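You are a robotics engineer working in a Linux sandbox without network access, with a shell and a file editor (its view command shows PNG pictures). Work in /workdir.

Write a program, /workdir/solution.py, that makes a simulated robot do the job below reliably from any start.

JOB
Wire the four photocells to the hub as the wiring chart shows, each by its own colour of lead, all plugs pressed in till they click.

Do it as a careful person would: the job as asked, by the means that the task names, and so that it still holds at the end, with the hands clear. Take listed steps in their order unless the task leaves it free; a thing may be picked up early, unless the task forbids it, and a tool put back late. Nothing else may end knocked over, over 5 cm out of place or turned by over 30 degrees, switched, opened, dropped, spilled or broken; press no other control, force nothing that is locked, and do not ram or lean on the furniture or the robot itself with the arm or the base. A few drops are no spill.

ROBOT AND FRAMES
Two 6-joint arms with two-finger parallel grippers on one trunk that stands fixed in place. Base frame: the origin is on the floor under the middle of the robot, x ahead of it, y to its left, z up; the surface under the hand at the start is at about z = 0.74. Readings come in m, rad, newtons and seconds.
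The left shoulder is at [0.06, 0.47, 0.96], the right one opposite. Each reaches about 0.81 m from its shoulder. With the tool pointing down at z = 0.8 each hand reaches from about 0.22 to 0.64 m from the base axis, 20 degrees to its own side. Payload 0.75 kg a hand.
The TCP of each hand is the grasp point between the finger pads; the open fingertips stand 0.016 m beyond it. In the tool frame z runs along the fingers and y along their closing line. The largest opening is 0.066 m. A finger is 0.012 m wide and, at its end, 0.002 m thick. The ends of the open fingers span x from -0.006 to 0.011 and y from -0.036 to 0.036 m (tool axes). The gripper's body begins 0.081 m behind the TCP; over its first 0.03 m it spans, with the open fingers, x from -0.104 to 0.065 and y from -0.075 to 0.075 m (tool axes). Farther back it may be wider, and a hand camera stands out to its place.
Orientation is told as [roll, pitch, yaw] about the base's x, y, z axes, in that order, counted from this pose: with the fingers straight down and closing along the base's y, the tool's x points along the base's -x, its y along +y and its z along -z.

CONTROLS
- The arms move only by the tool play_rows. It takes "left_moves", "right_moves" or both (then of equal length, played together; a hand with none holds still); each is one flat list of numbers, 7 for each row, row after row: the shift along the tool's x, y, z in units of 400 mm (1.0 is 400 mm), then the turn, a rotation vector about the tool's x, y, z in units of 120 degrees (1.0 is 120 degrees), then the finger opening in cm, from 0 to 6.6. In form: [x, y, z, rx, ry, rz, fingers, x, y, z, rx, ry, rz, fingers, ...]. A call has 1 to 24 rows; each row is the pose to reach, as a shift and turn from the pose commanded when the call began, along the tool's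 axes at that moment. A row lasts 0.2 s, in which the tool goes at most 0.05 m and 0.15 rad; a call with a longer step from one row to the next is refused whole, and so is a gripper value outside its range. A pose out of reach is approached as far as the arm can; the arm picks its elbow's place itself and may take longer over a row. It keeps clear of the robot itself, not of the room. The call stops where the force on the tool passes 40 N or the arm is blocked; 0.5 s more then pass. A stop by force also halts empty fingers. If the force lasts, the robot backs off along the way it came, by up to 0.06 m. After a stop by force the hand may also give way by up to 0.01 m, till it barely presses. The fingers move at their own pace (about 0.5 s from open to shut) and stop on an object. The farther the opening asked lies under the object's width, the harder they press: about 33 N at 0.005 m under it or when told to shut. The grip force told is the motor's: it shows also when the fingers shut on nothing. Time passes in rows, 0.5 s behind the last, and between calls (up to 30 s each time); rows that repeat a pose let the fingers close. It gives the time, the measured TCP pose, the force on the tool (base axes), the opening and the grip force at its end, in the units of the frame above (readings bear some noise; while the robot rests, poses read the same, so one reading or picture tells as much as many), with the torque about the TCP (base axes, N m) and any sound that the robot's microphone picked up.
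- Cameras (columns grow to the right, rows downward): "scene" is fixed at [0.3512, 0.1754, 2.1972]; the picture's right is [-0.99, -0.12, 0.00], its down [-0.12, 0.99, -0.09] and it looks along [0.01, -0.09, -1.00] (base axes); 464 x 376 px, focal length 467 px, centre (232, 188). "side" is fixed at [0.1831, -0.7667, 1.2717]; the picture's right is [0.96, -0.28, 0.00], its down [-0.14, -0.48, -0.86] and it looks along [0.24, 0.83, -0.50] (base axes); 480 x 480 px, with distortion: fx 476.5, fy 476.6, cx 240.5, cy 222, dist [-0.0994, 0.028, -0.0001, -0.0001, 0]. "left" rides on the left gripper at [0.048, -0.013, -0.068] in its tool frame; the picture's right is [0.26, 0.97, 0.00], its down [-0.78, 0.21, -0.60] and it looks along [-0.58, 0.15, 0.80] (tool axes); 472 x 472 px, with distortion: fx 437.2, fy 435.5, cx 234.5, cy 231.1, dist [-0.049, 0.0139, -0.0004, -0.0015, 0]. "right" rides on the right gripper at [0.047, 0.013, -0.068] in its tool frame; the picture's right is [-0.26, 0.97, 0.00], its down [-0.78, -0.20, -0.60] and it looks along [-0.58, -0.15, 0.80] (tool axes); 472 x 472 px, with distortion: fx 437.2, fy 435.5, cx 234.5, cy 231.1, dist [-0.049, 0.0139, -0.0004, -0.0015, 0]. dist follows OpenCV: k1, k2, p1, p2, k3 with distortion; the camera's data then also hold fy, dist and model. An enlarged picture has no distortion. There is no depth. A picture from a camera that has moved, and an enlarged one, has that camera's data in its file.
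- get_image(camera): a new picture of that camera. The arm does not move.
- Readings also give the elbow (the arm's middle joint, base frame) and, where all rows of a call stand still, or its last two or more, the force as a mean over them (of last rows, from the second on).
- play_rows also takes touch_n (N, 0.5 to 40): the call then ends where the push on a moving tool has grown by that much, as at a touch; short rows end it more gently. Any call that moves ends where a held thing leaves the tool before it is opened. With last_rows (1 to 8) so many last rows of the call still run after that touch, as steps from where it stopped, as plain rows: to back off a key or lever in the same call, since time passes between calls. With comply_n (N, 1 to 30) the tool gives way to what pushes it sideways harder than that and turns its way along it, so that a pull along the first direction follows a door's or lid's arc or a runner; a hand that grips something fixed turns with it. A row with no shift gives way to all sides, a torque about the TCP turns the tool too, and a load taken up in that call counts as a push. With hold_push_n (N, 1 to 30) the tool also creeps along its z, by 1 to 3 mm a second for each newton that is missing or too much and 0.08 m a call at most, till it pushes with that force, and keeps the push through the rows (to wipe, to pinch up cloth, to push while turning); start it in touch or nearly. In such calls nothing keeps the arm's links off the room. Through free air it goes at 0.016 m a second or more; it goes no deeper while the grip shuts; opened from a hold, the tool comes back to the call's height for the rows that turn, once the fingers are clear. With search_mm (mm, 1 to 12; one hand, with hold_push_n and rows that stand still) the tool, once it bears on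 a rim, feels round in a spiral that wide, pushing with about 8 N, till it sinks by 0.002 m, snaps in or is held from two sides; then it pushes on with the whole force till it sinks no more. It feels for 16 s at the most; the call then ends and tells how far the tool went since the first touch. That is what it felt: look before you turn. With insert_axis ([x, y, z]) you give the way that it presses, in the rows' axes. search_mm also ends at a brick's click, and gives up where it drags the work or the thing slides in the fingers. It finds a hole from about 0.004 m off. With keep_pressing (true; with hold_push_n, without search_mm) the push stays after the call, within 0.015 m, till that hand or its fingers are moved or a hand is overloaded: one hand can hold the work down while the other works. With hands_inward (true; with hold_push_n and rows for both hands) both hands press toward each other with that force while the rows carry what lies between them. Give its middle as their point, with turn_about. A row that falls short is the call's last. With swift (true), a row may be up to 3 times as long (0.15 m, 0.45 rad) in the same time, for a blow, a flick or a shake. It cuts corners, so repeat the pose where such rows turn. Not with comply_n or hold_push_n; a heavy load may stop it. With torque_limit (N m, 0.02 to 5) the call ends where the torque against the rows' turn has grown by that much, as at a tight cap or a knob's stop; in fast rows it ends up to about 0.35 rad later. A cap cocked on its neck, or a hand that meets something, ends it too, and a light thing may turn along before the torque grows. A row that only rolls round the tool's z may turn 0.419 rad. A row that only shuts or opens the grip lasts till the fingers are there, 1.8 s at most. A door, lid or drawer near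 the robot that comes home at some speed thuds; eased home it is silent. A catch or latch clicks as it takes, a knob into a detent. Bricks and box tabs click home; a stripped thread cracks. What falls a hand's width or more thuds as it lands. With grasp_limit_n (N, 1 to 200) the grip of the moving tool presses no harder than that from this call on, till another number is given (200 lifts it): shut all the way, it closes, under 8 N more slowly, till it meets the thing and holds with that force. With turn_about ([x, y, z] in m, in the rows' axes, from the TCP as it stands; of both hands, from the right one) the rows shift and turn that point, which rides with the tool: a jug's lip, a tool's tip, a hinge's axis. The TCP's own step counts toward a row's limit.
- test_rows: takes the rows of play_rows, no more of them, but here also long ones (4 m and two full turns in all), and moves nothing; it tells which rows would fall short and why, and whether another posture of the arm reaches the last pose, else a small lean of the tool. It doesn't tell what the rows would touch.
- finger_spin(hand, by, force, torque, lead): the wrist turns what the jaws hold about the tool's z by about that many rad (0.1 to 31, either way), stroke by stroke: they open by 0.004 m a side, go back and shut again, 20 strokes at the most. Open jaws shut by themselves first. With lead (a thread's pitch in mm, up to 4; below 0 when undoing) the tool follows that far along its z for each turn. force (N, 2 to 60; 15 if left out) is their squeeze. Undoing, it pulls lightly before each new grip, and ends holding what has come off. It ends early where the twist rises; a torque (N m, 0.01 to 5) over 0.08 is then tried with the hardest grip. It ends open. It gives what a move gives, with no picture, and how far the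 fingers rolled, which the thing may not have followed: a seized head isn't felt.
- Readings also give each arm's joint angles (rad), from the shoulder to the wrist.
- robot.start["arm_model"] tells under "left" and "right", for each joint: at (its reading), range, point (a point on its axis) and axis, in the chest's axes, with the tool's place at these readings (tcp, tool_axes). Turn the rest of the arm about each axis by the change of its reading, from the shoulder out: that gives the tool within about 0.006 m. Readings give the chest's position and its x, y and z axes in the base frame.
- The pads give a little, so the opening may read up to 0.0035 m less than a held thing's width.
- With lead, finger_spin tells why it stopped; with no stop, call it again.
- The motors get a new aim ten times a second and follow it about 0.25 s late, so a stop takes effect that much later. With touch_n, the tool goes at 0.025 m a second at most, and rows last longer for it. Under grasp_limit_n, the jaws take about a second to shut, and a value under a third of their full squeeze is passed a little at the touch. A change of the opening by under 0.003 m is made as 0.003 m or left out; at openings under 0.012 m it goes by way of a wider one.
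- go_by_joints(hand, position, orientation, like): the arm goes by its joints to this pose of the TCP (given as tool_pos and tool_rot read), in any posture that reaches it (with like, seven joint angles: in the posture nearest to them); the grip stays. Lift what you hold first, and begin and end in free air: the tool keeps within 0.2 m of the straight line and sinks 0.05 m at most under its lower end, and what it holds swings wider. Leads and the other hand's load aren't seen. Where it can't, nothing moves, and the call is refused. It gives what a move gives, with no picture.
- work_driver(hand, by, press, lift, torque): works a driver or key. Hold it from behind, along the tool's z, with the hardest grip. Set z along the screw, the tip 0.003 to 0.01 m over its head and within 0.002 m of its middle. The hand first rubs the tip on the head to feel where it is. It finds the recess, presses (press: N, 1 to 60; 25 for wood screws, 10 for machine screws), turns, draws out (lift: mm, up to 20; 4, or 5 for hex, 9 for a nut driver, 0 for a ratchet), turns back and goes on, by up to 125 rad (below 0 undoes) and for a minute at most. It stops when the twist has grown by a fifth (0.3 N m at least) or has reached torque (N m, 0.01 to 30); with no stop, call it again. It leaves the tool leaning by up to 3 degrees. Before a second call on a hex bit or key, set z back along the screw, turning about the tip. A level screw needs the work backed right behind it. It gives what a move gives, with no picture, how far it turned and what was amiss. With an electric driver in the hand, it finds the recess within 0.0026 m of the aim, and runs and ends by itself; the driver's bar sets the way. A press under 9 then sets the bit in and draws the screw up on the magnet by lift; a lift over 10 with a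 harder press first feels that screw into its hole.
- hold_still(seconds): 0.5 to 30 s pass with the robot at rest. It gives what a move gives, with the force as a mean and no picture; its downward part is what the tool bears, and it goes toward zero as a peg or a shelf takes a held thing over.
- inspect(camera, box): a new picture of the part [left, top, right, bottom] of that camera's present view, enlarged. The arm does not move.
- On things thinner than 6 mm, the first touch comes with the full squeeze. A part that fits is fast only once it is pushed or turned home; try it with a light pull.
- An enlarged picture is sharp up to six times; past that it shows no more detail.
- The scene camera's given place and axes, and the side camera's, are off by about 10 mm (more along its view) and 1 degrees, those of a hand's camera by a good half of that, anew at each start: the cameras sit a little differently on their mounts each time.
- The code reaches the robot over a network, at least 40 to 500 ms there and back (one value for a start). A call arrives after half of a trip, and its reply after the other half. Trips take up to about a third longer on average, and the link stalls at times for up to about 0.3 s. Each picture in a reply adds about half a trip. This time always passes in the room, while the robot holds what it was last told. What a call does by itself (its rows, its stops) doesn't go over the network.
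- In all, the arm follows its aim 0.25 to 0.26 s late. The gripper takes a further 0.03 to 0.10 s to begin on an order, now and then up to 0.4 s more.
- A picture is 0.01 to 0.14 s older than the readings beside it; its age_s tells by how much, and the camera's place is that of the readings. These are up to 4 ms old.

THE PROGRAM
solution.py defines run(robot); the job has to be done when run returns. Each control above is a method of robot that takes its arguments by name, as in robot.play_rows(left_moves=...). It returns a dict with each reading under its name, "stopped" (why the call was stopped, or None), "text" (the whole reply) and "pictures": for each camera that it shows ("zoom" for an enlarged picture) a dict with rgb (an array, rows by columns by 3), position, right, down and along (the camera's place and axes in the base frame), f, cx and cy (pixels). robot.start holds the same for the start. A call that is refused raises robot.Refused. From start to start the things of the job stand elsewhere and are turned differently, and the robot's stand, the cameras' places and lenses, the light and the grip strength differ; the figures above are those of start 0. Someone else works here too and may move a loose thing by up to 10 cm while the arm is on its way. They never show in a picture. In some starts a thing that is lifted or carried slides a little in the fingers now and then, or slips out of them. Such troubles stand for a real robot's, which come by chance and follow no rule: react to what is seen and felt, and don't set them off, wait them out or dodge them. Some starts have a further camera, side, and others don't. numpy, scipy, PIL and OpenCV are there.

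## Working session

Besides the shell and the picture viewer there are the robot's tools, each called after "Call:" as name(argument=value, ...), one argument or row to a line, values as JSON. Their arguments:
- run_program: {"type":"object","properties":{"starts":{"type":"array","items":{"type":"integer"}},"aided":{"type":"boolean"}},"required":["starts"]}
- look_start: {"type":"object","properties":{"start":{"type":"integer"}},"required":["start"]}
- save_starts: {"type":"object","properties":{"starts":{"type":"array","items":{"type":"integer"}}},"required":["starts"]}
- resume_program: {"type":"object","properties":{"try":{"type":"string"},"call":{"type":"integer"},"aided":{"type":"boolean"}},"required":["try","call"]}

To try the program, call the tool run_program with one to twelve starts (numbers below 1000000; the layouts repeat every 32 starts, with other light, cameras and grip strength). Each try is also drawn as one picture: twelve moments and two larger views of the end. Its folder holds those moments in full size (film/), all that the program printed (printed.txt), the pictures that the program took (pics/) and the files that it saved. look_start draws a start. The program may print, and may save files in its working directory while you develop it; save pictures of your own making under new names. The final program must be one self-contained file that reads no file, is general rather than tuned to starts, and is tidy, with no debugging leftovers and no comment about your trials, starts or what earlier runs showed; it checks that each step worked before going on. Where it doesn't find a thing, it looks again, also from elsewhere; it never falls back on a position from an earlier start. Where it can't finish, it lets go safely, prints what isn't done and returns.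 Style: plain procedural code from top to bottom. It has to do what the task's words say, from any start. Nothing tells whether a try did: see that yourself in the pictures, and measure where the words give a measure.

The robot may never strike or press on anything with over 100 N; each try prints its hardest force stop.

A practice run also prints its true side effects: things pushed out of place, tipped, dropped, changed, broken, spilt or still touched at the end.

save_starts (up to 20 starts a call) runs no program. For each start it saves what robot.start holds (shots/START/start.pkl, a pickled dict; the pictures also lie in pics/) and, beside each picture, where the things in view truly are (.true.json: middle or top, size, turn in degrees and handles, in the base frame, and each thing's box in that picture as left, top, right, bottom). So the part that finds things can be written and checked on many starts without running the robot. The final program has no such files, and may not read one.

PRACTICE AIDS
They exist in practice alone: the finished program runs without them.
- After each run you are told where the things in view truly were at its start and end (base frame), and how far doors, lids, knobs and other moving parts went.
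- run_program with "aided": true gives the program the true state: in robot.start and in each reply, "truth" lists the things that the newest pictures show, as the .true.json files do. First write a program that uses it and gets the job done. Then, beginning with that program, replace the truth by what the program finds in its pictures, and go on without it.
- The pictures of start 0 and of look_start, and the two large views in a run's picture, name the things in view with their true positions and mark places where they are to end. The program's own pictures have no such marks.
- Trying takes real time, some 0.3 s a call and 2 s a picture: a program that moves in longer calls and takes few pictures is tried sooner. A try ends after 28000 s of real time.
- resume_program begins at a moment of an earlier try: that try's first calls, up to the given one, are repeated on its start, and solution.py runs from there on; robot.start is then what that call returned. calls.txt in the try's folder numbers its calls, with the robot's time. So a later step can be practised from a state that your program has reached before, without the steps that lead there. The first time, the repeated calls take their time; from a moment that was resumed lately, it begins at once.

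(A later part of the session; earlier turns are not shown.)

Call:
run_program(
  starts=[1034,1040,1041,1048,1050,1053,1054,1033,1039,1055,1030],
  aided=false,
)

```text
start 1034: the program ran to its end; ended at 986 s after 531 calls; force stops 0; side effects: none; picture: runs/061_start1034/film.png
truly, at the start (base frame, m): yellow lead middle [0.556, -0.361, 0.744]; yellow plug middle [0.436, -0.369, 0.746], turned -69.0 degrees; yellow plug middle [0.435, -0.418, 0.746], turned -74.0 degrees; green lead middle [0.515, 0.228, 0.743]; green plug middle [0.387, 0.22, 0.746], turned -76.0 degrees; green plug middle [0.399, 0.174, 0.746], turned -76.0 degrees; blue lead middle [0.521, 0.34, 0.743]; blue plug middle [0.393, 0.353, 0.746], turned -85.0 degrees; blue plug middle [0.398, 0.305, 0.746], turned -85.0 degrees; red lead middle [0.53, -0.304, 0.744]; red plug middle [0.41, -0.255, 0.746], turned -106.0 degrees; red plug middle [0.406, -0.304, 0.746], turned -101.0 degrees; wiring chart middle [0.767, -0.141, 0.873], turned -86.0 degrees
truly, at the end (base frame, m): yellow lead middle [0.514, -0.088, 0.852]; yellow plug middle [0.562, 0.041, 0.838], turned -154.0 degrees; yellow plug middle [0.451, -0.128, 0.802], turned 106.0 degrees; green lead middle [0.457, -0.032, 0.834]; green plug middle [0.562, -0.033, 0.837], turned 60.0 degrees; green plug middle [0.45, 0.025, 0.801], turned 61.0 degrees; blue lead middle [0.487, -0.171, 0.823]; blue plug middle [0.562, -0.107, 0.838], turned 49.0 degrees; blue plug middle [0.45, -0.164, 0.801], turned 93.0 degrees; red lead middle [0.558, -0.102, 0.846]; red plug middle [0.562, -0.181, 0.838], turned -41.0 degrees; red plug middle [0.45, -0.051, 0.801], turned 41.0 degrees; long belt module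 middle [0.285, -0.885, 0.747], turned -88.0 degrees; short belt module middle [0.375, -0.87, 0.747], turned -91.0 degrees
All four photocells are wired; each plug clicked home.

start 1040: the program ran to its end; ended at 1567 s after 874 calls; force stops 0; side effects: none; picture: runs/061_start1040/film.png
truly, at the start (base frame, m): yellow lead middle [0.424, -0.258, 0.743]; yellow plug middle [0.296, -0.244, 0.746], turned -82.0 degrees; yellow plug middle [0.303, -0.291, 0.746], turned -82.0 degrees; green lead middle [0.59, 0.295, 0.743]; green plug middle [0.473, 0.346, 0.746], turned -103.0 degrees; green plug middle [0.462, 0.3, 0.746], turned -103.0 degrees; blue lead middle [0.591, 0.432, 0.743]; blue plug middle [0.47, 0.474, 0.746], turned -98.0 degrees; blue plug middle [0.463, 0.427, 0.746], turned -98.0 degrees; red lead middle [0.585, -0.179, 0.743]; red plug middle [0.465, -0.167, 0.746], turned -94.0 degrees; red plug middle [0.461, -0.215, 0.746], turned -94.0 degrees
truly, at the end (base frame, m): yellow lead middle [0.549, 0.068, 0.887]; yellow plug middle [0.562, 0.191, 0.839], turned -162.0 degrees; yellow plug middle [0.451, 0.023, 0.803], turned -100.0 degrees; green lead middle [0.533, 0.122, 0.829]; green plug middle [0.562, 0.117, 0.838], turned -95.0 degrees; green plug middle [0.45, 0.175, 0.801], turned -24.0 degrees; blue lead middle [0.545, -0.002, 0.84]; blue plug middle [0.562, 0.043, 0.837], turned -96.0 degrees; blue plug middle [0.45, -0.015, 0.801], turned 64.0 degrees; red lead middle [0.488, 0.059, 0.878]; red plug middle [0.449, 0.099, 0.802], turned -68.0 degrees; red plug middle [0.562, -0.031, 0.837], turned 30.0 degrees; long belt module middle [0.285, -0.735, 0.747], turned -88.0 degrees; short belt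 module middle [0.375, -0.72, 0.747], turned -91.0 degrees; long belt module middle [0.465, -0.735, 0.747], turned -91.0 degrees; short belt module middle [0.285, -0.835, 0.747], turned -88.0 degrees
Trying again with the red lead: the right hand holds the cord instead of the plug.
Trying again with the red lead: stopped in row 3 (right hand): the arm was blocked; the commanded pose is now the measured one.
Trying again with the red lead: stopped in row 3 (right hand): the arm was blocked; the commanded pose is now the measured one.
The red lead is put down again: stopped in row 3 (right hand): the arm was blocked; the commanded pose is now the measured one.
All four photocells are wired; each plug clicked home.

start 1041: the program ran to its end; ended at 1550 s after 800 calls; force stops 0; side effects: none; picture: runs/061_start1041/film.png
truly, at the start (base frame, m): yellow lead middle [0.426, -0.234, 0.743]; yellow plug middle [0.3, -0.256, 0.746], turned -69.0 degrees; yellow plug middle [0.318, -0.301, 0.746], turned -69.0 degrees; green lead middle [0.538, 0.487, 0.743]; green plug middle [0.423, 0.43, 0.746], turned -53.0 degrees; green plug middle [0.452, 0.392, 0.746], turned -53.0 degrees; blue lead middle [0.404, 0.568, 0.743]; blue plug middle [0.286, 0.519, 0.746], turned -56.0 degrees; blue plug middle [0.312, 0.479, 0.746], turned -56.0 degrees; red lead middle [0.409, -0.113, 0.743]; red plug middle [0.282, -0.108, 0.746], turned -81.0 degrees; red plug middle [0.289, -0.156, 0.746], turned -81.0 degrees; wiring chart middle [0.677, 0.266, 0.873], turned -80.0 degrees
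truly, at the end (base frame, m): yellow lead middle [0.445, 0.141, 0.839]; yellow plug middle [0.4, 0.073, 0.803], turned 94.0 degrees; yellow plug middle [0.511, 0.241, 0.838], turned 85.0 degrees; green lead middle [0.473, 0.185, 0.836]; green plug middle [0.512, 0.167, 0.837], turned -101.0 degrees; green plug middle [0.401, 0.224, 0.802], turned 125.0 degrees; blue lead middle [0.497, 0.051, 0.839]; blue plug middle [0.512, 0.093, 0.837], turned -82.0 degrees; blue plug middle [0.401, 0.035, 0.802], turned 84.0 degrees; red lead middle [0.441, 0.115, 0.825]; red plug middle [0.4, 0.149, 0.801], turned 138.0 degrees; red plug middle [0.512, 0.02, 0.837], turned 104.0 degrees; short belt module middle [0.325, -0.67, 0.747], turned -91.0 degrees; long belt module middle [0.235, -0.685, 0.747], turned -88.0 degrees; long belt module middle [0.415, -0.685, 0.747], turned -91.0 degrees; short belt module middle [0.235, -0.785, 0.747], turned -88.0 degrees
Trying again with the yellow lead: the left hand misses the hanging yellow lead.
Trying again with the yellow lead: no yellow plug hangs in view.
All four photocells are wired; each plug clicked home.

start 1048: the program ran to its end; ended at 2196 s after 1146 calls; force stops 9, the hardest at 64 N; side effects: none; picture: runs/061_start1048/film.png
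truly, at the start (base frame, m): yellow lead middle [0.598, -0.238, 0.743]; yellow plug middle [0.47, -0.241, 0.746], turned -78.0 degrees; yellow plug middle [0.48, -0.288, 0.746], turned -78.0 degrees; green lead middle [0.51, 0.34, 0.743]; green plug middle [0.383, 0.327, 0.746], turned -74.0 degrees; green plug middle [0.396, 0.281, 0.746], turned -74.0 degrees; blue lead middle [0.546, 0.514, 0.743]; blue plug middle [0.428, 0.464, 0.746], turned -56.0 degrees; blue plug middle [0.455, 0.424, 0.746], turned -56.0 degrees; red lead middle [0.453, -0.188, 0.743]; red plug middle [0.354, -0.123, 0.746], turned -127.0 degrees; red plug middle [0.324, -0.161, 0.746], turned -127.0 degrees
truly, at the end (base frame, m): yellow lead middle [0.429, -0.371, 0.75]; yellow plug middle [0.444, -0.324, 0.747], turned 118.0 degrees; yellow plug middle [0.419, -0.388, 0.747], turned -148.0 degrees; green lead middle [0.52, 0.2, 0.854]; green plug middle [0.45, 0.176, 0.802], turned 93.0 degrees; green plug middle [0.562, 0.117, 0.837], turned -100.0 degrees; blue lead middle [0.502, -0.01, 0.875]; blue plug middle [0.561, 0.043, 0.838], turned 33.0 degrees; blue plug middle [0.45, -0.015, 0.801], turned 120.0 degrees; red lead middle [0.529, 0.079, 0.893]; red plug middle [0.45, 0.099, 0.802], turned 22.0 degrees; red plug middle [0.562, -0.031, 0.838], turned 28.0 degrees; long belt module middle [0.285, -0.735, 0.747], turned -88.0 degrees; short belt module middle [0.375, -0.72, 0.747], turned -91.0 degrees; long belt module middle [0.465, -0.735, 0.747], turned -91.0 degrees; long belt module middle [0.375, -0.835, 0.747], turned -93.0 degrees
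Trying again with the blue lead: a cord holds the left hand back.
The blue lead is put down again: a cord holds the left hand back.
Trying again with the red lead: stopped in row 3 (left hand): the force on the tool passed its limit at 63 N (the readings are from after the stop); the commanded pose is now the measured one.
The red lead is put down again: a cord holds the left hand back.
Trying again with the yellow lead: stopped in row 3 (left hand): the force on the tool passed its limit at 54 N (the readings are from after the stop); the commanded pose is now the measured one.
The yellow lead is put down again: a cord holds the left hand back.
Trying again with the yellow lead: stopped in row 3 (left hand): the force on the tool passed its limit at 64 N (the readings are from after the stop); the commanded pose is now the measured one.
The yellow lead is put down again: a cord holds the left hand back.
Trying again with the red lead: stopped in row 3 (left hand): the force on the tool passed its limit at 58 N (the readings are from after the stop); the commanded pose is now the measured one.
The red lead is put down again: a cord holds the left hand back.
Trying again with the yellow lead: the right hand has lost the lead.
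The yellow lead is put down again: a cord holds the left hand back.
Trying again with the yellow lead: stopped in row 3 (left hand): the force on the tool passed its limit at 62 N (the readings are from after the stop); the commanded pose is now the measured one.
The yellow lead is put down again: a cord holds the left hand back.
Trying again with the red lead: stopped in row 4 (left hand): the force on the tool passed its limit at 51 N (the readings are from after the stop); the commanded pose is now the measured one.
Trying again with the blue lead: the blue plug does not come out of PUSHER.
Trying again with the blue lead: a cord holds the left hand back.
Not done: the yellow lead from LANE to port 5.

start 1050: the program ran to its end; ended at 1043 s after 526 calls; force stops 0; side effects: none; picture: runs/061_start1050/film.png
truly, at the start (base frame, m): yellow lead middle [0.521, -0.316, 0.743]; yellow plug middle [0.392, -0.316, 0.746], turned -79.0 degrees; yellow plug middle [0.402, -0.363, 0.746], turned -79.0 degrees; green lead middle [0.528, 0.308, 0.743]; green plug middle [0.42, 0.376, 0.746], turned -111.0 degrees; green plug middle [0.402, 0.331, 0.746], turned -111.0 degrees; blue lead middle [0.49, 0.468, 0.743]; blue plug middle [0.383, 0.54, 0.746], turned -113.0 degrees; blue plug middle [0.365, 0.496, 0.746], turned -113.0 degrees; red lead middle [0.455, -0.13, 0.743]; red plug middle [0.332, -0.171, 0.746], turned -57.0 degrees; red plug middle [0.359, -0.211, 0.746], turned -57.0 degrees; wiring chart middle [0.729, 0.032, 0.873], turned -89.0 degrees
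truly, at the end (base frame, m): yellow lead middle [0.501, 0.073, 0.889]; yellow plug middle [0.512, 0.191, 0.838], turned -159.0 degrees; yellow plug middle [0.4, 0.023, 0.801], turned -84.0 degrees; green lead middle [0.47, 0.198, 0.854]; green plug middle [0.4, 0.175, 0.803], turned 79.0 degrees; green plug middle [0.512, 0.117, 0.838], turned -97.0 degrees; blue lead middle [0.442, -0.027, 0.822]; blue plug middle [0.512, 0.043, 0.838], turned 74.0 degrees; blue plug middle [0.4, -0.015, 0.801], turned 94.0 degrees; red lead middle [0.463, 0.092, 0.859]; red plug middle [0.512, -0.031, 0.837], turned -133.0 degrees; red plug middle [0.4, 0.099, 0.802], turned 0.0 degrees; short belt module middle [0.325, -0.72, 0.747], turned -91.0 degrees; long belt module middle [0.235, -0.735, 0.747], turned -88.0 degrees; long belt module middle [0.415, -0.735, 0.747], turned -91.0 degrees; short belt module middle [0.235, -0.835, 0.747], turned -88.0 degrees
All four photocells are wired; each plug clicked home.

start 1053: the program ran to its end; ended at 1346 s after 704 calls; force stops 0; side effects: none; picture: runs/061_start1053/film.png
truly, at the start (base frame, m): yellow lead middle [0.356, -0.301, 0.743]; yellow plug middle [0.235, -0.258, 0.746], turned -99.0 degrees; yellow plug middle [0.228, -0.306, 0.746], turned -99.0 degrees; green lead middle [0.505, 0.462, 0.743]; green plug middle [0.378, 0.444, 0.746], turned -71.0 degrees; green plug middle [0.394, 0.398, 0.746], turned -71.0 degrees; blue lead middle [0.325, 0.605, 0.743]; blue plug middle [0.21, 0.549, 0.746], turned -54.0 degrees; blue plug middle [0.238, 0.511, 0.746], turned -54.0 degrees; red lead middle [0.462, -0.131, 0.743]; red plug middle [0.335, -0.126, 0.746], turned -81.0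 degrees; red plug middle [0.342, -0.173, 0.746], turned -81.0 degrees; wiring chart middle [0.637, 0.173, 0.873], turned -85.0 degrees
truly, at the end (base frame, m): yellow lead middle [0.45, 0.118, 0.886]; yellow plug middle [0.462, 0.241, 0.838], turned -140.0 degrees; yellow plug middle [0.35, 0.073, 0.801], turned -112.0 degrees; green lead middle [0.419, 0.25, 0.853]; green plug middle [0.35, 0.225, 0.802], turned 18.0 degrees; green plug middle [0.462, 0.167, 0.838], turned -108.0 degrees; blue lead middle [0.394, 0.025, 0.822]; blue plug middle [0.35, 0.035, 0.801], turned -131.0 degrees; blue plug middle [0.462, 0.093, 0.837], turned -72.0 degrees; red lead middle [0.418, 0.133, 0.84]; red plug middle [0.462, 0.019, 0.837], turned -104.0 degrees; red plug middle [0.351, 0.149, 0.802], turned -69.0 degrees; short belt module middle [0.275, -0.67, 0.747], turned -91.0 degrees; long belt module middle [0.185, -0.685, 0.747], turned -88.0 degrees; long belt module middle [0.365, -0.685, 0.747], turned -91.0 degrees; long belt module middle [0.275, -0.785, 0.747], turned -93.0 degrees
All four photocells are wired; each plug clicked home.

start 1054: the program ran to its end; ended at 1020 s after 615 calls; force stops 0; side effects: none; picture: runs/061_start1054/film.png
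truly, at the start (base frame, m): yellow lead middle [0.393, -0.207, 0.745]; yellow plug middle [0.275, -0.257, 0.746], turned -57.0 degrees; yellow plug middle [0.303, -0.297, 0.746], turned -58.0 degrees; green lead middle [0.539, 0.35, 0.743]; green plug middle [0.412, 0.33, 0.746], turned -70.0 degrees; green plug middle [0.428, 0.285, 0.746], turned -70.0 degrees; blue lead middle [0.408, 0.496, 0.743]; blue plug middle [0.28, 0.494, 0.746], turned -78.0 degrees; blue plug middle [0.29, 0.447, 0.746], turned -78.0 degrees; red lead middle [0.405, -0.207, 0.745]; red plug middle [0.312, -0.109, 0.746], turned -129.0 degrees; red plug middle [0.291, -0.165, 0.747], turned -129.0 degrees; wiring chart middle [0.719, 0.123, 0.873], turned -93.0 degrees
truly, at the end (base frame, m): yellow lead middle [0.415, 0.105, 0.839]; yellow plug middle [0.511, 0.191, 0.838], turned 7.0 degrees; yellow plug middle [0.401, 0.023, 0.802], turned -76.0 degrees; green lead middle [0.479, 0.129, 0.84]; green plug middle [0.512, 0.117, 0.837], turned -88.0 degrees; green plug middle [0.4, 0.174, 0.802], turned 91.0 degrees; blue lead middle [0.443, -0.03, 0.824]; blue plug middle [0.512, 0.043, 0.837], turned 68.0 degrees; blue plug middle [0.4, -0.015, 0.801], turned 103.0 degrees; red lead middle [0.424, 0.052, 0.835]; red plug middle [0.401, 0.099, 0.802], turned 64.0 degrees; red plug middle [0.512, -0.031, 0.837], turned 168.0 degrees; short belt module middle [0.325, -0.72, 0.747], turned -91.0 degrees; long belt module middle [0.235, -0.735, 0.747], turned -88.0 degrees; long belt module middle [0.415, -0.735, 0.747], turned -91.0 degrees; short belt module middle [0.235, -0.835, 0.747], turned -88.0 degrees
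All four photocells are wired; each plug clicked home.

start 1033: the program ran to its end; ended at 1086 s after 533 calls; force stops 0; side effects: none; picture: runs/061_start1033/film.png
truly, at the start (base frame, m): yellow lead middle [0.434, -0.446, 0.743]; yellow plug middle [0.332, -0.369, 0.746], turned -116.0 degrees; yellow plug middle [0.311, -0.413, 0.746], turned -116.0 degrees; green lead middle [0.491, 0.339, 0.743]; green plug middle [0.363, 0.332, 0.746], turned -76.0 degrees; green plug middle [0.375, 0.285, 0.746], turned -76.0 degrees; blue lead middle [0.369, 0.353, 0.743]; blue plug middle [0.273, 0.365, 0.746], turned -125.0 degrees; blue plug middle [0.246, 0.325, 0.746], turned -125.0 degrees; red lead middle [0.433, -0.188, 0.743]; red plug middle [0.315, -0.241, 0.746], turned -52.0 degrees; red plug middle [0.345, -0.279, 0.746], turned -52.0 degrees; wiring chart middle [0.658, -0.029, 0.873], turned -93.0 degrees
truly, at the end (base frame, m): yellow lead middle [0.349, 0.092, 0.863]; yellow plug middle [0.35, -0.027, 0.802], turned 46.0 degrees; yellow plug middle [0.462, 0.141, 0.837], turned 69.0 degrees; green lead middle [0.373, 0.043, 0.831]; green plug middle [0.462, 0.067, 0.837], turned 84.0 degrees; green plug middle [0.35, 0.125, 0.802], turned 135.0 degrees; blue lead middle [0.438, -0.086, 0.833]; blue plug middle [0.462, -0.007, 0.838], turned 101.0 degrees; blue plug middle [0.35, -0.065, 0.802], turned 99.0 degrees; red lead middle [0.395, 0.026, 0.839]; red plug middle [0.462, -0.081, 0.837], turned -127.0 degrees; red plug middle [0.35, 0.049, 0.801], turned -31.0 degrees; short belt module middle [0.275, -0.77, 0.747], turned -91.0 degrees; long belt module middle [0.365, -0.785, 0.747], turned -91.0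 degrees
All four photocells are wired; each plug clicked home.

start 1039: the program ran to its end; ended at 1608 s after 821 calls; force stops 1, the hardest at 40 N; side effects: none; picture: runs/061_start1039/film.png
truly, at the start (base frame, m): yellow lead middle [0.441, -0.35, 0.743]; yellow plug middle [0.352, -0.258, 0.746], turned -125.0 degrees; yellow plug middle [0.325, -0.297, 0.746], turned -125.0 degrees; green lead middle [0.369, 0.368, 0.743]; green plug middle [0.241, 0.37, 0.746], turned -80.0 degrees; green plug middle [0.249, 0.323, 0.746], turned -80.0 degrees; blue lead middle [0.471, 0.435, 0.743]; blue plug middle [0.347, 0.469, 0.746], turned -94.0 degrees; blue plug middle [0.343, 0.421, 0.746], turned -94.0 degrees; red lead middle [0.429, -0.059, 0.743]; red plug middle [0.299, -0.07, 0.746], turned -64.0 degrees; red plug middle [0.32, -0.113, 0.746], turned -64.0 degrees; wiring chart middle [0.641, 0.047, 0.873], turned -90.0 degrees
truly, at the end (base frame, m): yellow lead middle [0.389, 0.135, 0.926]; yellow plug middle [0.35, 0.073, 0.803], turned 144.0 degrees; yellow plug middle [0.462, 0.241, 0.839], turned 90.0 degrees; green lead middle [0.423, 0.237, 0.842]; green plug middle [0.35, 0.225, 0.802], turned 8.0 degrees; green plug middle [0.462, 0.167, 0.837], turned -110.0 degrees; blue lead middle [0.396, 0.017, 0.83]; blue plug middle [0.35, 0.035, 0.801], turned -129.0 degrees; blue plug middle [0.462, 0.093, 0.838], turned -72.0 degrees; red lead middle [0.396, 0.108, 0.93]; red plug middle [0.461, 0.02, 0.838], turned -165.0 degrees; red plug middle [0.351, 0.149, 0.802], turned -40.0 degrees; short belt module middle [0.275, -0.67, 0.747], turned -91.0 degrees; long belt module middle [0.185, -0.685, 0.747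], turned -88.0 degrees; long belt module middle [0.365, -0.685, 0.747], turned -91.0 degrees; long belt module middle [0.275, -0.785, 0.747], turned -93.0 degrees
Trying again with the yellow lead: a cord holds the left hand back.
All four photocells are wired; each plug clicked home.

start 1055: the program ran to its end; ended at 1196 s after 699 calls; force stops 0; side effects: none; picture: runs/061_start1055/film.png
truly, at the start (base frame, m): yellow lead middle [0.435, -0.306, 0.745]; yellow plug middle [0.315, -0.354, 0.747], turned -62.0 degrees; yellow plug middle [0.342, -0.395, 0.746], turned -55.0 degrees; green lead middle [0.455, 0.265, 0.743]; green plug middle [0.33, 0.237, 0.746], turned -67.0 degrees; green plug middle [0.348, 0.193, 0.746], turned -67.0 degrees; blue lead middle [0.51, 0.37, 0.743]; blue plug middle [0.387, 0.408, 0.746], turned -96.0 degrees; blue plug middle [0.382, 0.36, 0.746], turned -96.0 degrees; red lead middle [0.379, -0.287, 0.744]; red plug middle [0.269, -0.228, 0.746], turned -113.0 degrees; red plug middle [0.251, -0.269, 0.746], turned -109.0 degrees; wiring chart middle [0.632, -0.051, 0.873], turned -90.0 degrees
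truly, at the end (base frame, m): yellow lead middle [0.399, -0.029, 0.858]; yellow plug middle [0.462, 0.091, 0.837], turned -128.0 degrees; yellow plug middle [0.35, -0.077, 0.802], turned -41.0 degrees; green lead middle [0.366, -0.005, 0.833]; green plug middle [0.462, 0.017, 0.837], turned 80.0 degrees; green plug middle [0.35, 0.075, 0.802], turned 123.0 degrees; blue lead middle [0.395, -0.135, 0.833]; blue plug middle [0.462, -0.057, 0.837], turned 59.0 degrees; blue plug middle [0.35, -0.115, 0.802], turned 124.0 degrees; red lead middle [0.456, -0.057, 0.847]; red plug middle [0.462, -0.131, 0.837], turned -65.0 degrees; red plug middle [0.35, -0.001, 0.801], turned 65.0 degrees; short belt module middle [0.275, -0.82, 0.747], turned -91.0 degrees; long belt module middle [0.365, -0.835, 0.747], turned -91.0 degrees; long belt module middle [0.275, -0.935, 0.747], turned -93.0 degrees
Trying again with the yellow lead: the right hand holds the cord instead of the plug.
Trying again with the yellow lead: no yellow plug hangs in view.
Trying again with the yellow lead: the left hand misses the hanging yellow lead.
All four photocells are wired; each plug clicked home.

start 1030: the program ran to its end; ended at 1284 s after 583 calls; force stops 0; side effects: none; picture: runs/061_start1030/film.png
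truly, at the start (base frame, m): yellow lead middle [0.372, -0.266, 0.743]; yellow plug middle [0.254, -0.317, 0.746], turned -56.0 degrees; yellow plug middle [0.281, -0.356, 0.746], turned -56.0 degrees; green lead middle [0.425, 0.288, 0.745]; green plug middle [0.294, 0.274, 0.746], turned -75.0 degrees; green plug middle [0.318, 0.224, 0.746], turned -75.0 degrees; blue lead middle [0.41, 0.321, 0.744]; blue plug middle [0.312, 0.406, 0.746], turned -121.0 degrees; blue plug middle [0.294, 0.366, 0.746], turned -123.0 degrees; red lead middle [0.396, -0.109, 0.761]; red plug middle [0.278, -0.14, 0.746], turned -67.0 degrees; red plug middle [0.297, -0.184, 0.746], turned -67.0 degrees; wiring chart middle [0.679, -0.053, 0.873], turned -91.0 degrees
truly, at the end (base frame, m): yellow lead middle [0.409, 0.061, 0.842]; yellow plug middle [0.4, -0.027, 0.803], turned 130.0 degrees; yellow plug middle [0.511, 0.141, 0.838], turned 66.0 degrees; green lead middle [0.408, 0.065, 0.832]; green plug middle [0.511, 0.067, 0.838], turned 44.0 degrees; green plug middle [0.4, 0.125, 0.802], turned 113.0 degrees; blue lead middle [0.427, 0.001, 0.844]; blue plug middle [0.511, -0.007, 0.838], turned 78.0 degrees; blue plug middle [0.4, -0.065, 0.801], turned -128.0 degrees; red lead middle [0.503, -0.023, 0.843]; red plug middle [0.512, -0.081, 0.838], turned -85.0 degrees; red plug middle [0.401, 0.049, 0.801], turned -25.0 degrees; short belt module middle [0.325, -0.77, 0.747], turned -91.0 degrees; long belt module middle [0.235, -0.785, 0.747], turned -88.0 degrees; long belt module middle [0.415, -0.785, 0.747], turned -91.0 degrees; short belt module middle [0.235, -0.885, 0.747], turned -88.0 degrees
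All four photocells are wired; each plug clicked home.
```

```bash
cd /workdir; md5sum solution.py; ls runs/061_start1048 runs/061_start1048/film; ls runs/061_start1048/pics | wc -l; grep -n -i -E "stop|block|refus" runs/061_start1048/calls.txt | cut -c1-260 | head -60; head -5 runs/061_start1048/calls.txt | cut -c1-300
```

```text
d34295dcd1b0ce76ecd25c2cd7db7b59  solution.py
runs/061_start1048:
calls.txt
film
film.png
pics
printed.txt
solution.py

runs/061_start1048/film:
00_0s.png
01_44s.png
02_124s.png
03_201s.png
04_324s.png
05_504s.png
06_783s.png
07_968s.png
08_1196s.png
09_1471s.png
10_1819s.png
11_2196s.png
500
1 3.6 s play_rows
2 3.8 s get_image
3 4.0 s get_image
4 5.4 s play_rows
5 5.5 s get_image
```

View /workdir/runs/061_start1048/film.png

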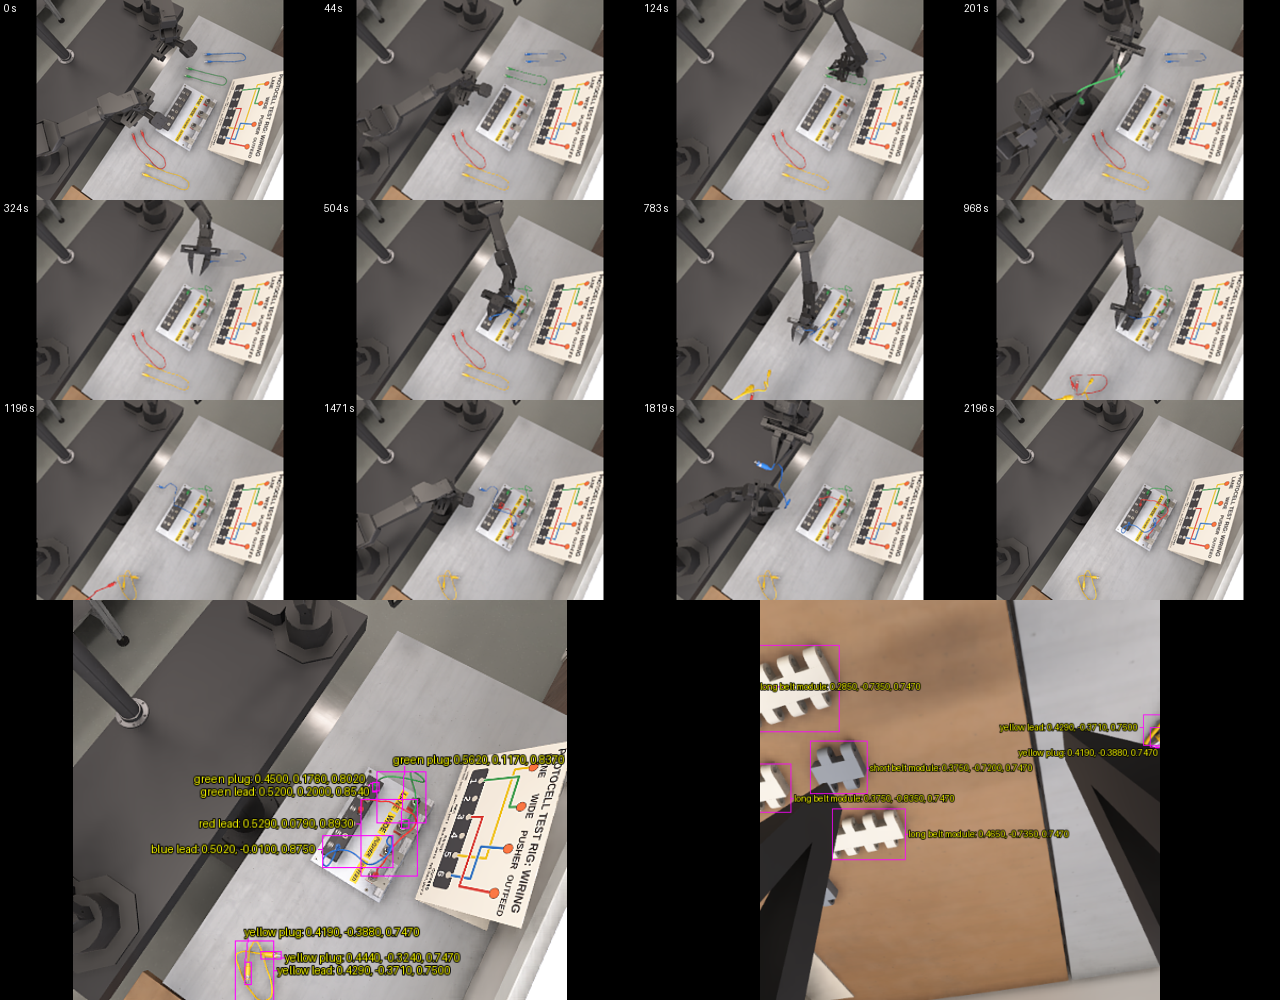

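```bash
cd /workdir && ls src; wc -l src/*; grep -n "^def \|^# ---" solution.py | sed -n 50,200p
```

```text
00_head.py
10_geometry.py
20_arm.py
30_pictures.py
40_fingers.py
45_cameras.py
50_rig.py
52_chart.py
55_plugs.py
60_survey.py
65_room.py
70_steps.py
75_plugging.py
80_job.py
   25 src/00_head.py
   66 src/10_geometry.py
  223 src/20_arm.py
  167 src/30_pictures.py
   36 src/40_fingers.py
   25 src/45_cameras.py
  101 src/50_rig.py
   47 src/52_chart.py
  247 src/55_plugs.py
  133 src/60_survey.py
  184 src/65_room.py
  511 src/70_steps.py
  139 src/75_plugging.py
  203 src/80_job.py
 2107 total
356:def in_view(view, pixels, margin=2):
362:def nearest(image, pixels):
367:def sample(image, pixels):
372:def channel(view, name):
389:def colour_mask(view, colour):
397:def segment(a, b, count, name):
403:def arc(centre, radius, angles, name, sense=1):
408:def joined(parts):
412:def edge_pixels(view, T, points, tangents):
419:def find_edges(view, pixels, normals, names, reach):
437:def fit_outline(view, outline_at, T, slack, reaches):
468:def best_shift(view, outline, T, shifts, gap, full=40):
481:# ---------------------------------------------------------------- the fingers
483:def finger_outline(opening):
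496:def fit_mount(views, nominal, opening):
506:def hide_fingers(view, T, opening):
517:# ---------------------------------------------------------------- taking pictures
519:def take(camera, box=None):
525:def hand_view(hand):
532:def scene_view(around, span):
542:# ---------------------------------------------------------------- the rig
554:def socket_place(name):
558:def rig_outline(eye, with_holes):
580:def rig_outline_for(view, with_holes=True):
584:def rig_from_above(view, guess, reach):
595:def rig_from_near(view, guess, wide):
607:def note_sighting(hand, view, T):
618:def calibrate():
643:# ---------------------------------------------------------------- the chart
652:def chart_outline():
661:def find_chart(view):
670:def drawn_colours(view, chart):
681:def wiring_from(colours):
690:# ---------------------------------------------------------------- seeing plugs
710:def plug_outline(eye, colour):
725:def colour_share(view, colour, strong=0.3):
730:def values_at(view, image, centres, axes, spots, unseen):
737:def likeliest_plug(view, colour, centres, axes):
748:def fit_plug(view, colour, T):
754:def level_directions(count):
759:def thick_spots(view, colour, distance):
766:def lying_plugs(view, colour):
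779:def hanging_plug(view, colour, guess, reach):
802:def uncrowded(view, colour, frames, spots):
809:def distance_from_others(view, colour, place):
815:def lying_cords(view, colour, strands):
838:def neck_of(view, colour, plug, cords):
850:def raised_cords(above, views, colour):
871:def has_moved(views, colour):
878:def close_outline(eye, colour, with_pin):
899:def fit_held_plug(view, colour, guess, free):
920:def see_held_plug(hand, colour, free=True):
932:# ---------------------------------------------------------------- getting to know the bench
937:def park_pose(hand):
941:def begin(robot):
955:def find_mounts():
970:def find_rig():
987:def align_scene():
997:def sight_rig(hand, wide):
1008:def sighting_pose(hand, heading, dip, back, up):
1017:def survey_rig(hand):
1030:def survey():
1041:def read_chart():
1063:# ---------------------------------------------------------------- room for the hand
1065:def box_points(low, high, spacing=0.012):
1083:def hand_points(hand, opening):
1091:def box_distance(points, low, high):
1096:def clearance_from_rig(points, plugged=()):
1104:def clearance_from_chart(points):
1108:def clearance(points, plugged=()):
1113:def over_rig(hand):
1118:def hands_gap(poses):
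1124:def ease(hand, T, opening, plugged=()):
1132:# ---------------------------------------------------------------- poses for taking and plugging
1147:def grasp_pose(place, axis, R, depth):
1154:def is_raised(place):
1158:def lying_grasp(place, grip, lean):
1166:def neck_over(plug):
1172:def hanging_grasp(place, heading, grip):
1188:def upright_pose(held, tip, heading):
1195:def best_heading(hand, rate, inward=0.6):
1201:def room_to_press(hand, held, home, opening, plugged):
1212:def plug_in_heading(hand, socket, held, plugged):
1226:def carrying_pose(hand, place):
1235:def escort_pose(hand, plugging, lean):
1247:# ---------------------------------------------------------------- taking hold of leads
1253:def rise(hand, z):
1277:def backed_off(T, back, up=0.0):
1281:def park(hand):
1287:def let_go(hand, opening=0.03):
1297:def check_grip(hand):
1310:def note_grip(hand, thing, grip):
1318:def close_on(hand, thing, grip):
1323:def places_to_hold(view, colour):
1340:def places_on_rig(colour):
1357:def ways_to_pick(places, wanted):
1374:def table_views():
1378:def find_lead(colour, wanted):
1396:def look_closer(colour, planned, wanted):
1408:def pick_up(colour, way, wanted):
1432:def lift_off_rig(hand):
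1446:def hanger_on(holder, colour):
1462:def room_to_take(hand, plug, heading, holding):
1469:def wait_for_plug(hand, plug, reach, holding):
1478:def still_plug(hand, colour, guess, reach, within):
1494:def take_hanging(hand, colour, plug, heading, grip):
1532:def turn_over(hand, place):
1544:def straighten(holder):
1568:def hang_out(hand, colour, drops):
1585:def take_far_end(hand, colour, grip):
1602:def draw_off(hand, colour):
1622:def turn_to_offer(hand, plug, heading):
1636:def take_near_end(hand, colour, socket):
1661:def put_below(hand):
1678:def place_to_lay(hand, socket, pickers):
1693:def laying_pose(hand, plug):
1700:def lay_down(hand, socket=None, pickers=SIDE):
1716:def unplug(hand, colour, socket):
1736:# ---------------------------------------------------------------- plugging in
1743:def pin_depth(hand, socket):
1747:def pin_in_hole(hand, socket):
1752:def press(hand, point, forces, hopeless):
1763:def press_by_boot(hand, socket):
1783:def draw_out(hand, socket):
1788:def clear_socket(hand, colour, socket, heading):
1805:def try_socket(hand, colour, socket, heading, offset):
1828:def press_home(hand, colour, socket, heading):
1845:def plug_in(hand, colour, socket):
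1864:# ---------------------------------------------------------------- the job
1869:def fitness(hand, sockets, plugged):
1875:def holds_well(hand, colour, socket):
1887:def first_end_step(colour, socket, able):
1916:def second_end_step(colour, filled, socket, able):
1941:def recover():
1953:def wire(colour, sockets):
1979:def clear_hands(sockets=()):
1997:def check_seated():
2008:def outlook(colour, wiring, plugged):
2016:def next_lead(colours, wiring):
2031:def run(robot):
```

```bash
cd /workdir && cat src/75_plugging.py src/80_job.py
```

```text
# ---------------------------------------------------------------- plugging in

IN_HOLE = 0.0033  # a pin that stands on a socket's rim gets less deep than this
OFFSETS = 0.001 * np.array([(0, 0), (0, 0), (2.2, 0), (-2.2, 0), (0, 2.2), (0, -2.2),
                            (4, 1), (-4, -1), (1, -4), (-1, 4)])


def pin_depth(hand, socket):
    return socket_place(socket)[2] - apply(tool(hand) @ known.held[hand], PLUG_TIP * UP)[2]


def pin_in_hole(hand, socket):
    miss = apply(tool(hand) @ known.held[hand], PLUG_TIP * UP) - socket_place(socket)
    log("no click", 1e3 * miss)  #D
    return pin_depth(hand, socket) > IN_HOLE and np.hypot(*miss[:2]) < 0.005


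def press(hand, point, forces, hopeless):
    """Press down ever harder till there is a click or it is hopeless(force). Tells whether it clicked."""
    clicks = known.sounds["snap"]

    def done(force):
        log("  press", force, (1e3 * (apply(tool(hand), point) - first)).round(1), known.last[hand + "_ft_force"], known.last.get("heard"))  #D
        return known.sounds["snap"] > clicks or hopeless(force)

    first = apply(tool(hand), point)  #D
    bear_on(hand, point, forces, done)
    return known.sounds["snap"] > clicks


def press_by_boot(hand, socket):
    """Press a plug that is part way in by its boot, where the fingers can't slide down it. Tells if it clicked."""
    corner, before = FINGERTIPS[1], tool(hand)
    plug, R = before @ known.held[hand], before[:3, :3]
    boot = socket_place(socket) + (PLUG_TIP + PLUG_FACE + 0.002 - pin_depth(hand, socket)) * UP
    goal = pose(R, boot + 0.005 * unit(R[:, 2] * [1, 1, 0]) - R @ corner)
    known.grip[hand] = None
    set_fingers(hand, 0.02)
    move(hand, shifted(goal, 0.003 * UP), 0.01)
    settle(hand, goal, 0.001)
    set_fingers(hand, 0)
    log("boot", 1e3 * width(hand))  #D
    snap(hand, tag="boot")  #D
    if width(hand) > 0.003 and press(hand, corner, np.arange(8, 33, 4),
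                                     lambda _: apply(tool(hand), corner)[2] < boot[2] - 0.012):
        return True
    set_fingers(hand, 0.024)
    settle(hand, before)
    close_on(hand, plug, "plug")
    return False


def draw_out(hand, socket):
    if known.grip[hand] and pin_depth(hand, socket) > 0:
        bear_on(hand, known.held[hand][:3, 3], -np.arange(4, 29, 4), lambda _: pin_depth(hand, socket) < 0)


def clear_socket(hand, colour, socket, heading):
    """Draw the pin out of a socket, and with it brush off any cord that lies there."""
    draw_out(hand, socket)
    place = socket_place(socket)
    move(hand, upright_pose(known.held[hand], place + 0.022 * UP, heading), 0.01)
    check_grip(hand)
    see_held_plug(hand, colour)
    held = known.held[hand]
    for out in 0.018 * level_directions(6):
        stroke = [upright_pose(held, place + step, heading)
                  for step in (0.0027 * UP, out + 0.0027 * UP, out - 0.006 * UP, out + 0.01 * UP, 0.01 * UP)]
        if ease(hand, stroke[2], 0.012, known.seated) > 0:
            settle(hand, stroke[0], 0.0008)
            look(hand, place, socket)  #D
            for T in stroke[1:]:
                move(hand, T, 0.008)


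def try_socket(hand, colour, socket, heading, offset):
    """Lower the held plug onto a socket, offset (ahead, left) from its middle, and press. Tells if it clicked."""
    place = socket_place(socket) + about_z(heading)[:, :2] @ offset
    move(hand, upright_pose(known.held[hand], place + 0.022 * UP, heading), 0.015)
    check_grip(hand)
    see_held_plug(hand, colour)  # where a cord hides it now, it is taken to lie as last seen
    held = known.held[hand]
    if room_to_press(hand, held, upright_pose(held, place - 0.01 * UP, heading), 0.012, known.seated) < -0.3:
        raise Trouble(f"the {colour} plug has turned in the fingers")
    tip = apply(held, PLUG_TIP * UP)
    move(hand, upright_pose(held, place + 0.011 * UP, heading))
    settle(hand, upright_pose(held, place + 0.005 * UP, heading), 0.001, 4)
    log("tip error", 1e3 * (apply(tool(hand), tip) - place))  #D
    look(hand, place, socket)  #D
    clicks = known.sounds["snap"]
    for height in (0.001, -0.003):
        move(hand, upright_pose(held, place + height * UP, heading), 0.002)
        log("tip error", 1e3 * (apply(tool(hand), tip) - place), known.last[hand + "_ft_force"])  #D
    if known.sounds["snap"] > clicks or press(hand, tip, PRESSES, lambda force: (
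            force > 7 and not IN_HOLE < pin_depth(hand, socket) < 0.013)):
        return True
    check_grip(hand)
    see_held_plug(hand, colour, free=False)
    return False


def press_home(hand, colour, socket, heading):
    """Try a socket till the plug clicks: a little aside after a miss, in other ways after a jam."""
    misses = jams = 0
    while not try_socket(hand, colour, socket, heading, OFFSETS[misses]):
        if not pin_in_hole(hand, socket):
            misses += 1
            move_by(hand, 0.012 * UP, 0.005)
        elif jams and press_by_boot(hand, socket):
            break
        else:
            jams += 1
            clear_socket(hand, colour, socket, heading)
        if misses == len(OFFSETS) or jams == 4:
            known.failures[hand, socket] += 1
            raise Trouble(f"the {colour} plug does not go into {socket}")
    log("CLICK", socket, OFFSETS[misses], jams)  #D


def plug_in(hand, colour, socket):
    """Take the held plug to a socket and press it in; the other hand follows if it holds the lead too."""
    held, place, helper = known.held[hand], socket_place(socket), other(hand)
    heading, _ = plug_in_heading(hand, socket, held, known.seated)
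    log("plug in", hand, socket, np.degrees(heading), _)  #D
    rise(hand, 0.95)
    for tip, lean in ((place * [1, 1, 0] + (PLATE_Z + 0.17) * UP, 0.7), (place + 0.022 * UP, 0.6)):
        goals = {hand: upright_pose(held, tip, heading)}
        if known.grip[helper]:
            goals[helper] = escort_pose(helper, goals[hand], lean)
        glide(goals, 0.025)
    try:
        press_home(hand, colour, socket, heading)
    except Trouble:
        draw_out(hand, socket)
        raise
    known.seated[socket], known.troubles = colour, 0
    let_go(hand, 0.024)


# ---------------------------------------------------------------- the job

ROUNDS = 4  # how often the work on one lead is begun at the most


def fitness(hand, sockets, plugged):
    """How well a hand reaches all these sockets, one after the other; less well where it has failed before."""
    return min(plug_in_heading(hand, socket, USUAL_HOLD, [*plugged, *sockets[:k]])[1]
               * 0.4 ** known.failures[hand, socket] for k, socket in enumerate(sockets))


def holds_well(hand, colour, socket):
    """Whether a hand holds its plug so that it can press it into a socket."""
    if not see_held_plug(hand, colour):
        known.grip[hand] = "cord"
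        raise Trouble(f"the {colour} plug does not show between the fingers")
    held = known.held[hand]
    reach = max(np.cross(FINGERTIPS - held[:3, 3], held[:3, 2])[:, 1])
    known.deeper[hand] = 0.004 * (reach <= 0.003)  # what the next grasp is to make up for
    rating = plug_in_heading(hand, socket, held, known.seated)[1]
    log("hold", reach, rating)  #D
    return rating > 0.1 and reach > 0.003


def first_end_step(colour, socket, able):
    """With both ends free: one hand that is able is to hold a plug, and the other the neck of the other plug."""
    holders = [hand for hand in SIDE if known.grip[hand]]
    plugger = next((hand for hand in able if known.grip[hand] == "plug"), None)
    if plugger and known.grip[other(plugger)] == "neck":
        put_below(plugger)
        if holds_well(plugger, colour, socket):
            plug_in(plugger, colour, socket)
        else:
            let_go(plugger)
    elif len(holders) == 2:
        loser = other(plugger) if plugger else max(SIDE, key=lambda hand: (known.grip[hand] != "neck", hand in able))
        put_below(loser)
        let_go(loser)
    elif holders:
        free = other(holders[0])
        take_far_end(free, colour, "plug" if free in able and not plugger else "neck")
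    else:
        wanted = {(hand, grip): 0.4 * (other(hand) in able) for hand in SIDE for grip in ("neck", "cord")}
        wanted.update({(hand, "plug"): 0.6 * (hand in able) - 0.3 + 0.8 * (known.troubles > 0) for hand in SIDE})
        way = find_lead(colour, wanted)
        if way is None:
            raise Trouble(f"the {colour} lead is nowhere to be picked up")
        pick_up(colour, way, wanted)
        tangled = hanger_on(way.hand, colour)
        if tangled:
            draw_off(other(way.hand), tangled)


def second_end_step(colour, filled, socket, able):
    """With one end in its socket: a hand that is able is to hold the other plug."""
    holders = [hand for hand in SIDE if known.grip[hand]]
    plugger = next((hand for hand in able if known.grip[hand] == "plug"), None)
    if plugger and holds_well(plugger, colour, socket):
        if known.grip[other(plugger)]:
            let_go(other(plugger))
            park(other(plugger))
        plug_in(plugger, colour, socket)
    elif len(holders) == 2:
        let_go(next((hand for hand in able if known.grip[hand] != "neck"), able[0]))
    elif holders and other(holders[0]) in able and known.grip[holders[0]] == "neck" and known.troubles < 2:
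        take_near_end(other(holders[0]), colour, filled)
    elif holders:
        lay_down(holders[0], filled, able)
    else:
        wanted = {(hand, "plug"): 0.5 for hand in able}
        wanted.update({(other(hand), "neck"): 0 for hand in able if known.troubles < 2})
        way = find_lead(colour, wanted)
        if way is None:
            unplug(max(SIDE, key=lambda hand: fitness(hand, [filled], known.seated.keys() - {filled})), colour, filled)
        else:
            pick_up(colour, way, wanted)


def recover():
    """After a trouble: see what the hands still hold, and clear the empty ones away."""
    rest()
    for hand in SIDE:
        with suppress(Trouble):
            check_grip(hand)
    for hand in SIDE:
        if not known.grip[hand] and np.linalg.norm(tool(hand)[:3, 3] - park_pose(hand)[:3, 3]) > 0.05:
            let_go(hand)
            park(hand)


def wire(colour, sockets):
    """Join two sockets with the lead of one colour, a step at a time as things stand."""
    known.troubles = 0
    for _ in range(24):
        empty = [socket for socket in sockets if socket not in known.seated]
        if not empty:
            return
        rated = {hand: fitness(hand, empty, known.seated) for hand in SIDE}
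        able = [hand for hand in sorted(SIDE, key=rated.get, reverse=True)
                if rated[hand] >= min(0.35, max(rated.values()))]
        log("STEP", colour, able, known.grip, empty)  #D
        try:
            if len(empty) == 2:
                first_end_step(colour, empty[0], able)
            else:
                second_end_step(colour, sockets[empty[0] == sockets[0]], empty[0], able)
        except Trouble as trouble:
            log("TROUBLE", trouble)  #D
            shot("trouble", 0.8)  #D
            known.troubles += 1
            if known.troubles == 4:
                raise
            print(f"Trying again with the {colour} lead: {trouble}.")
            recover()
            if known.troubles == 2 and len(empty) == 2 and "plug" not in known.grip.values():
                clear_hands()
    raise Trouble(f"no end to the work on the {colour} lead")


def clear_hands(sockets=()):
    """Put down the lead for these sockets if a hand still holds it, and park the hands."""
    filled = next((socket for socket in sockets if socket in known.seated), None)
    with suppress(Trouble):
        recover()
        holders = sorted((hand for hand in SIDE if known.grip[hand]), key=lambda hand: tool(hand)[2, 3])
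        for hand in holders[:-1]:
            let_go(hand)
            park(hand)
        for hand in holders[-1:]:
            lay_down(hand, filled)
    for hand in SIDE:
        with suppress(Trouble):
            if known.grip[hand]:
                let_go(hand)
            park(hand)


def check_seated():
    """Look whether every plug that has clicked still stands in its socket; one that doesn't is to be done again."""
    if any(over_rig(hand) for hand in SIDE):
        return
    view = scene_view(apply(known.rig, [0.05, 0, 0]), 0.45)
    body = grid([-0.004, 0, 0.004], [-0.004, 0, 0.004], [0.016, 0.022, 0.028])
    for socket, colour in list(known.seated.items()):
        if nearest(colour_share(view, colour), project(view, socket_place(socket) + body)).mean() < 0.08:
            log("PULLED", socket)  #D
            del known.seated[socket]


def outlook(colour, wiring, plugged):
    """How well the hands reach the sockets of this lead and then, in their best order, those of the rest."""
    empty = [socket for socket in wiring[colour] if socket not in plugged]
    rating, plugged = max(fitness(hand, empty, plugged) for hand in SIDE), {*plugged, *empty}
    later = [outlook(name, wiring, plugged) for name in COLOURS if not plugged >= set(wiring[name])]
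    return min(0.6, rating) + max(later, default=0)


def next_lead(colours, wiring):
    """Which of these leads to wire next.

    What counts most is to leave room for the others. After that the inner photocells come first, since cords
    later crowd them, and then the lead that lies nearest to the rig.
    """
    def merit(colour):
        distance = min([clearance_from_rig(place[None, :3, 3]) for view in views
                        for _, place, _ in places_to_hold(view, colour)], default=0.3)
        return outlook(colour, wiring, known.seated) - 0.6 * abs(SOCKETS[wiring[colour][0]][1]) - 0.1 * distance

    views = table_views()
    return max(colours, key=merit)


def run(robot):
    begin(robot)
    try:
        survey()
        wiring = read_chart()
    except Trouble as trouble:
        clear_hands()
        print(f"Nothing is wired: {trouble}.")
        return
    show_calibration(); save_state("state0.pkl")  #D
    rounds = Counter()
    while True:
        check_seated()
        unwired = [colour for colour in COLOURS if not known.seated.keys() >= set(wiring[colour])]
        fewest = min([rounds[colour] for colour in unwired], default=ROUNDS)
        if fewest == ROUNDS:
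            break
        colour = next_lead([colour for colour in unwired if rounds[colour] // 2 == fewest // 2], wiring)
        rounds[colour] += 1
        try:
            wire(colour, wiring[colour])
        except Trouble as trouble:
            print(f"The {colour} lead is put down again: {trouble}.")
        clear_hands(wiring[colour])
    for colour in unwired:
        print(f"Not done: the {colour} lead from {wiring[colour][0]} to {wiring[colour][1]}.")
    if not unwired:
        log("ALL DONE")  #D
        print("All four photocells are wired; each plug clicked home.")
```

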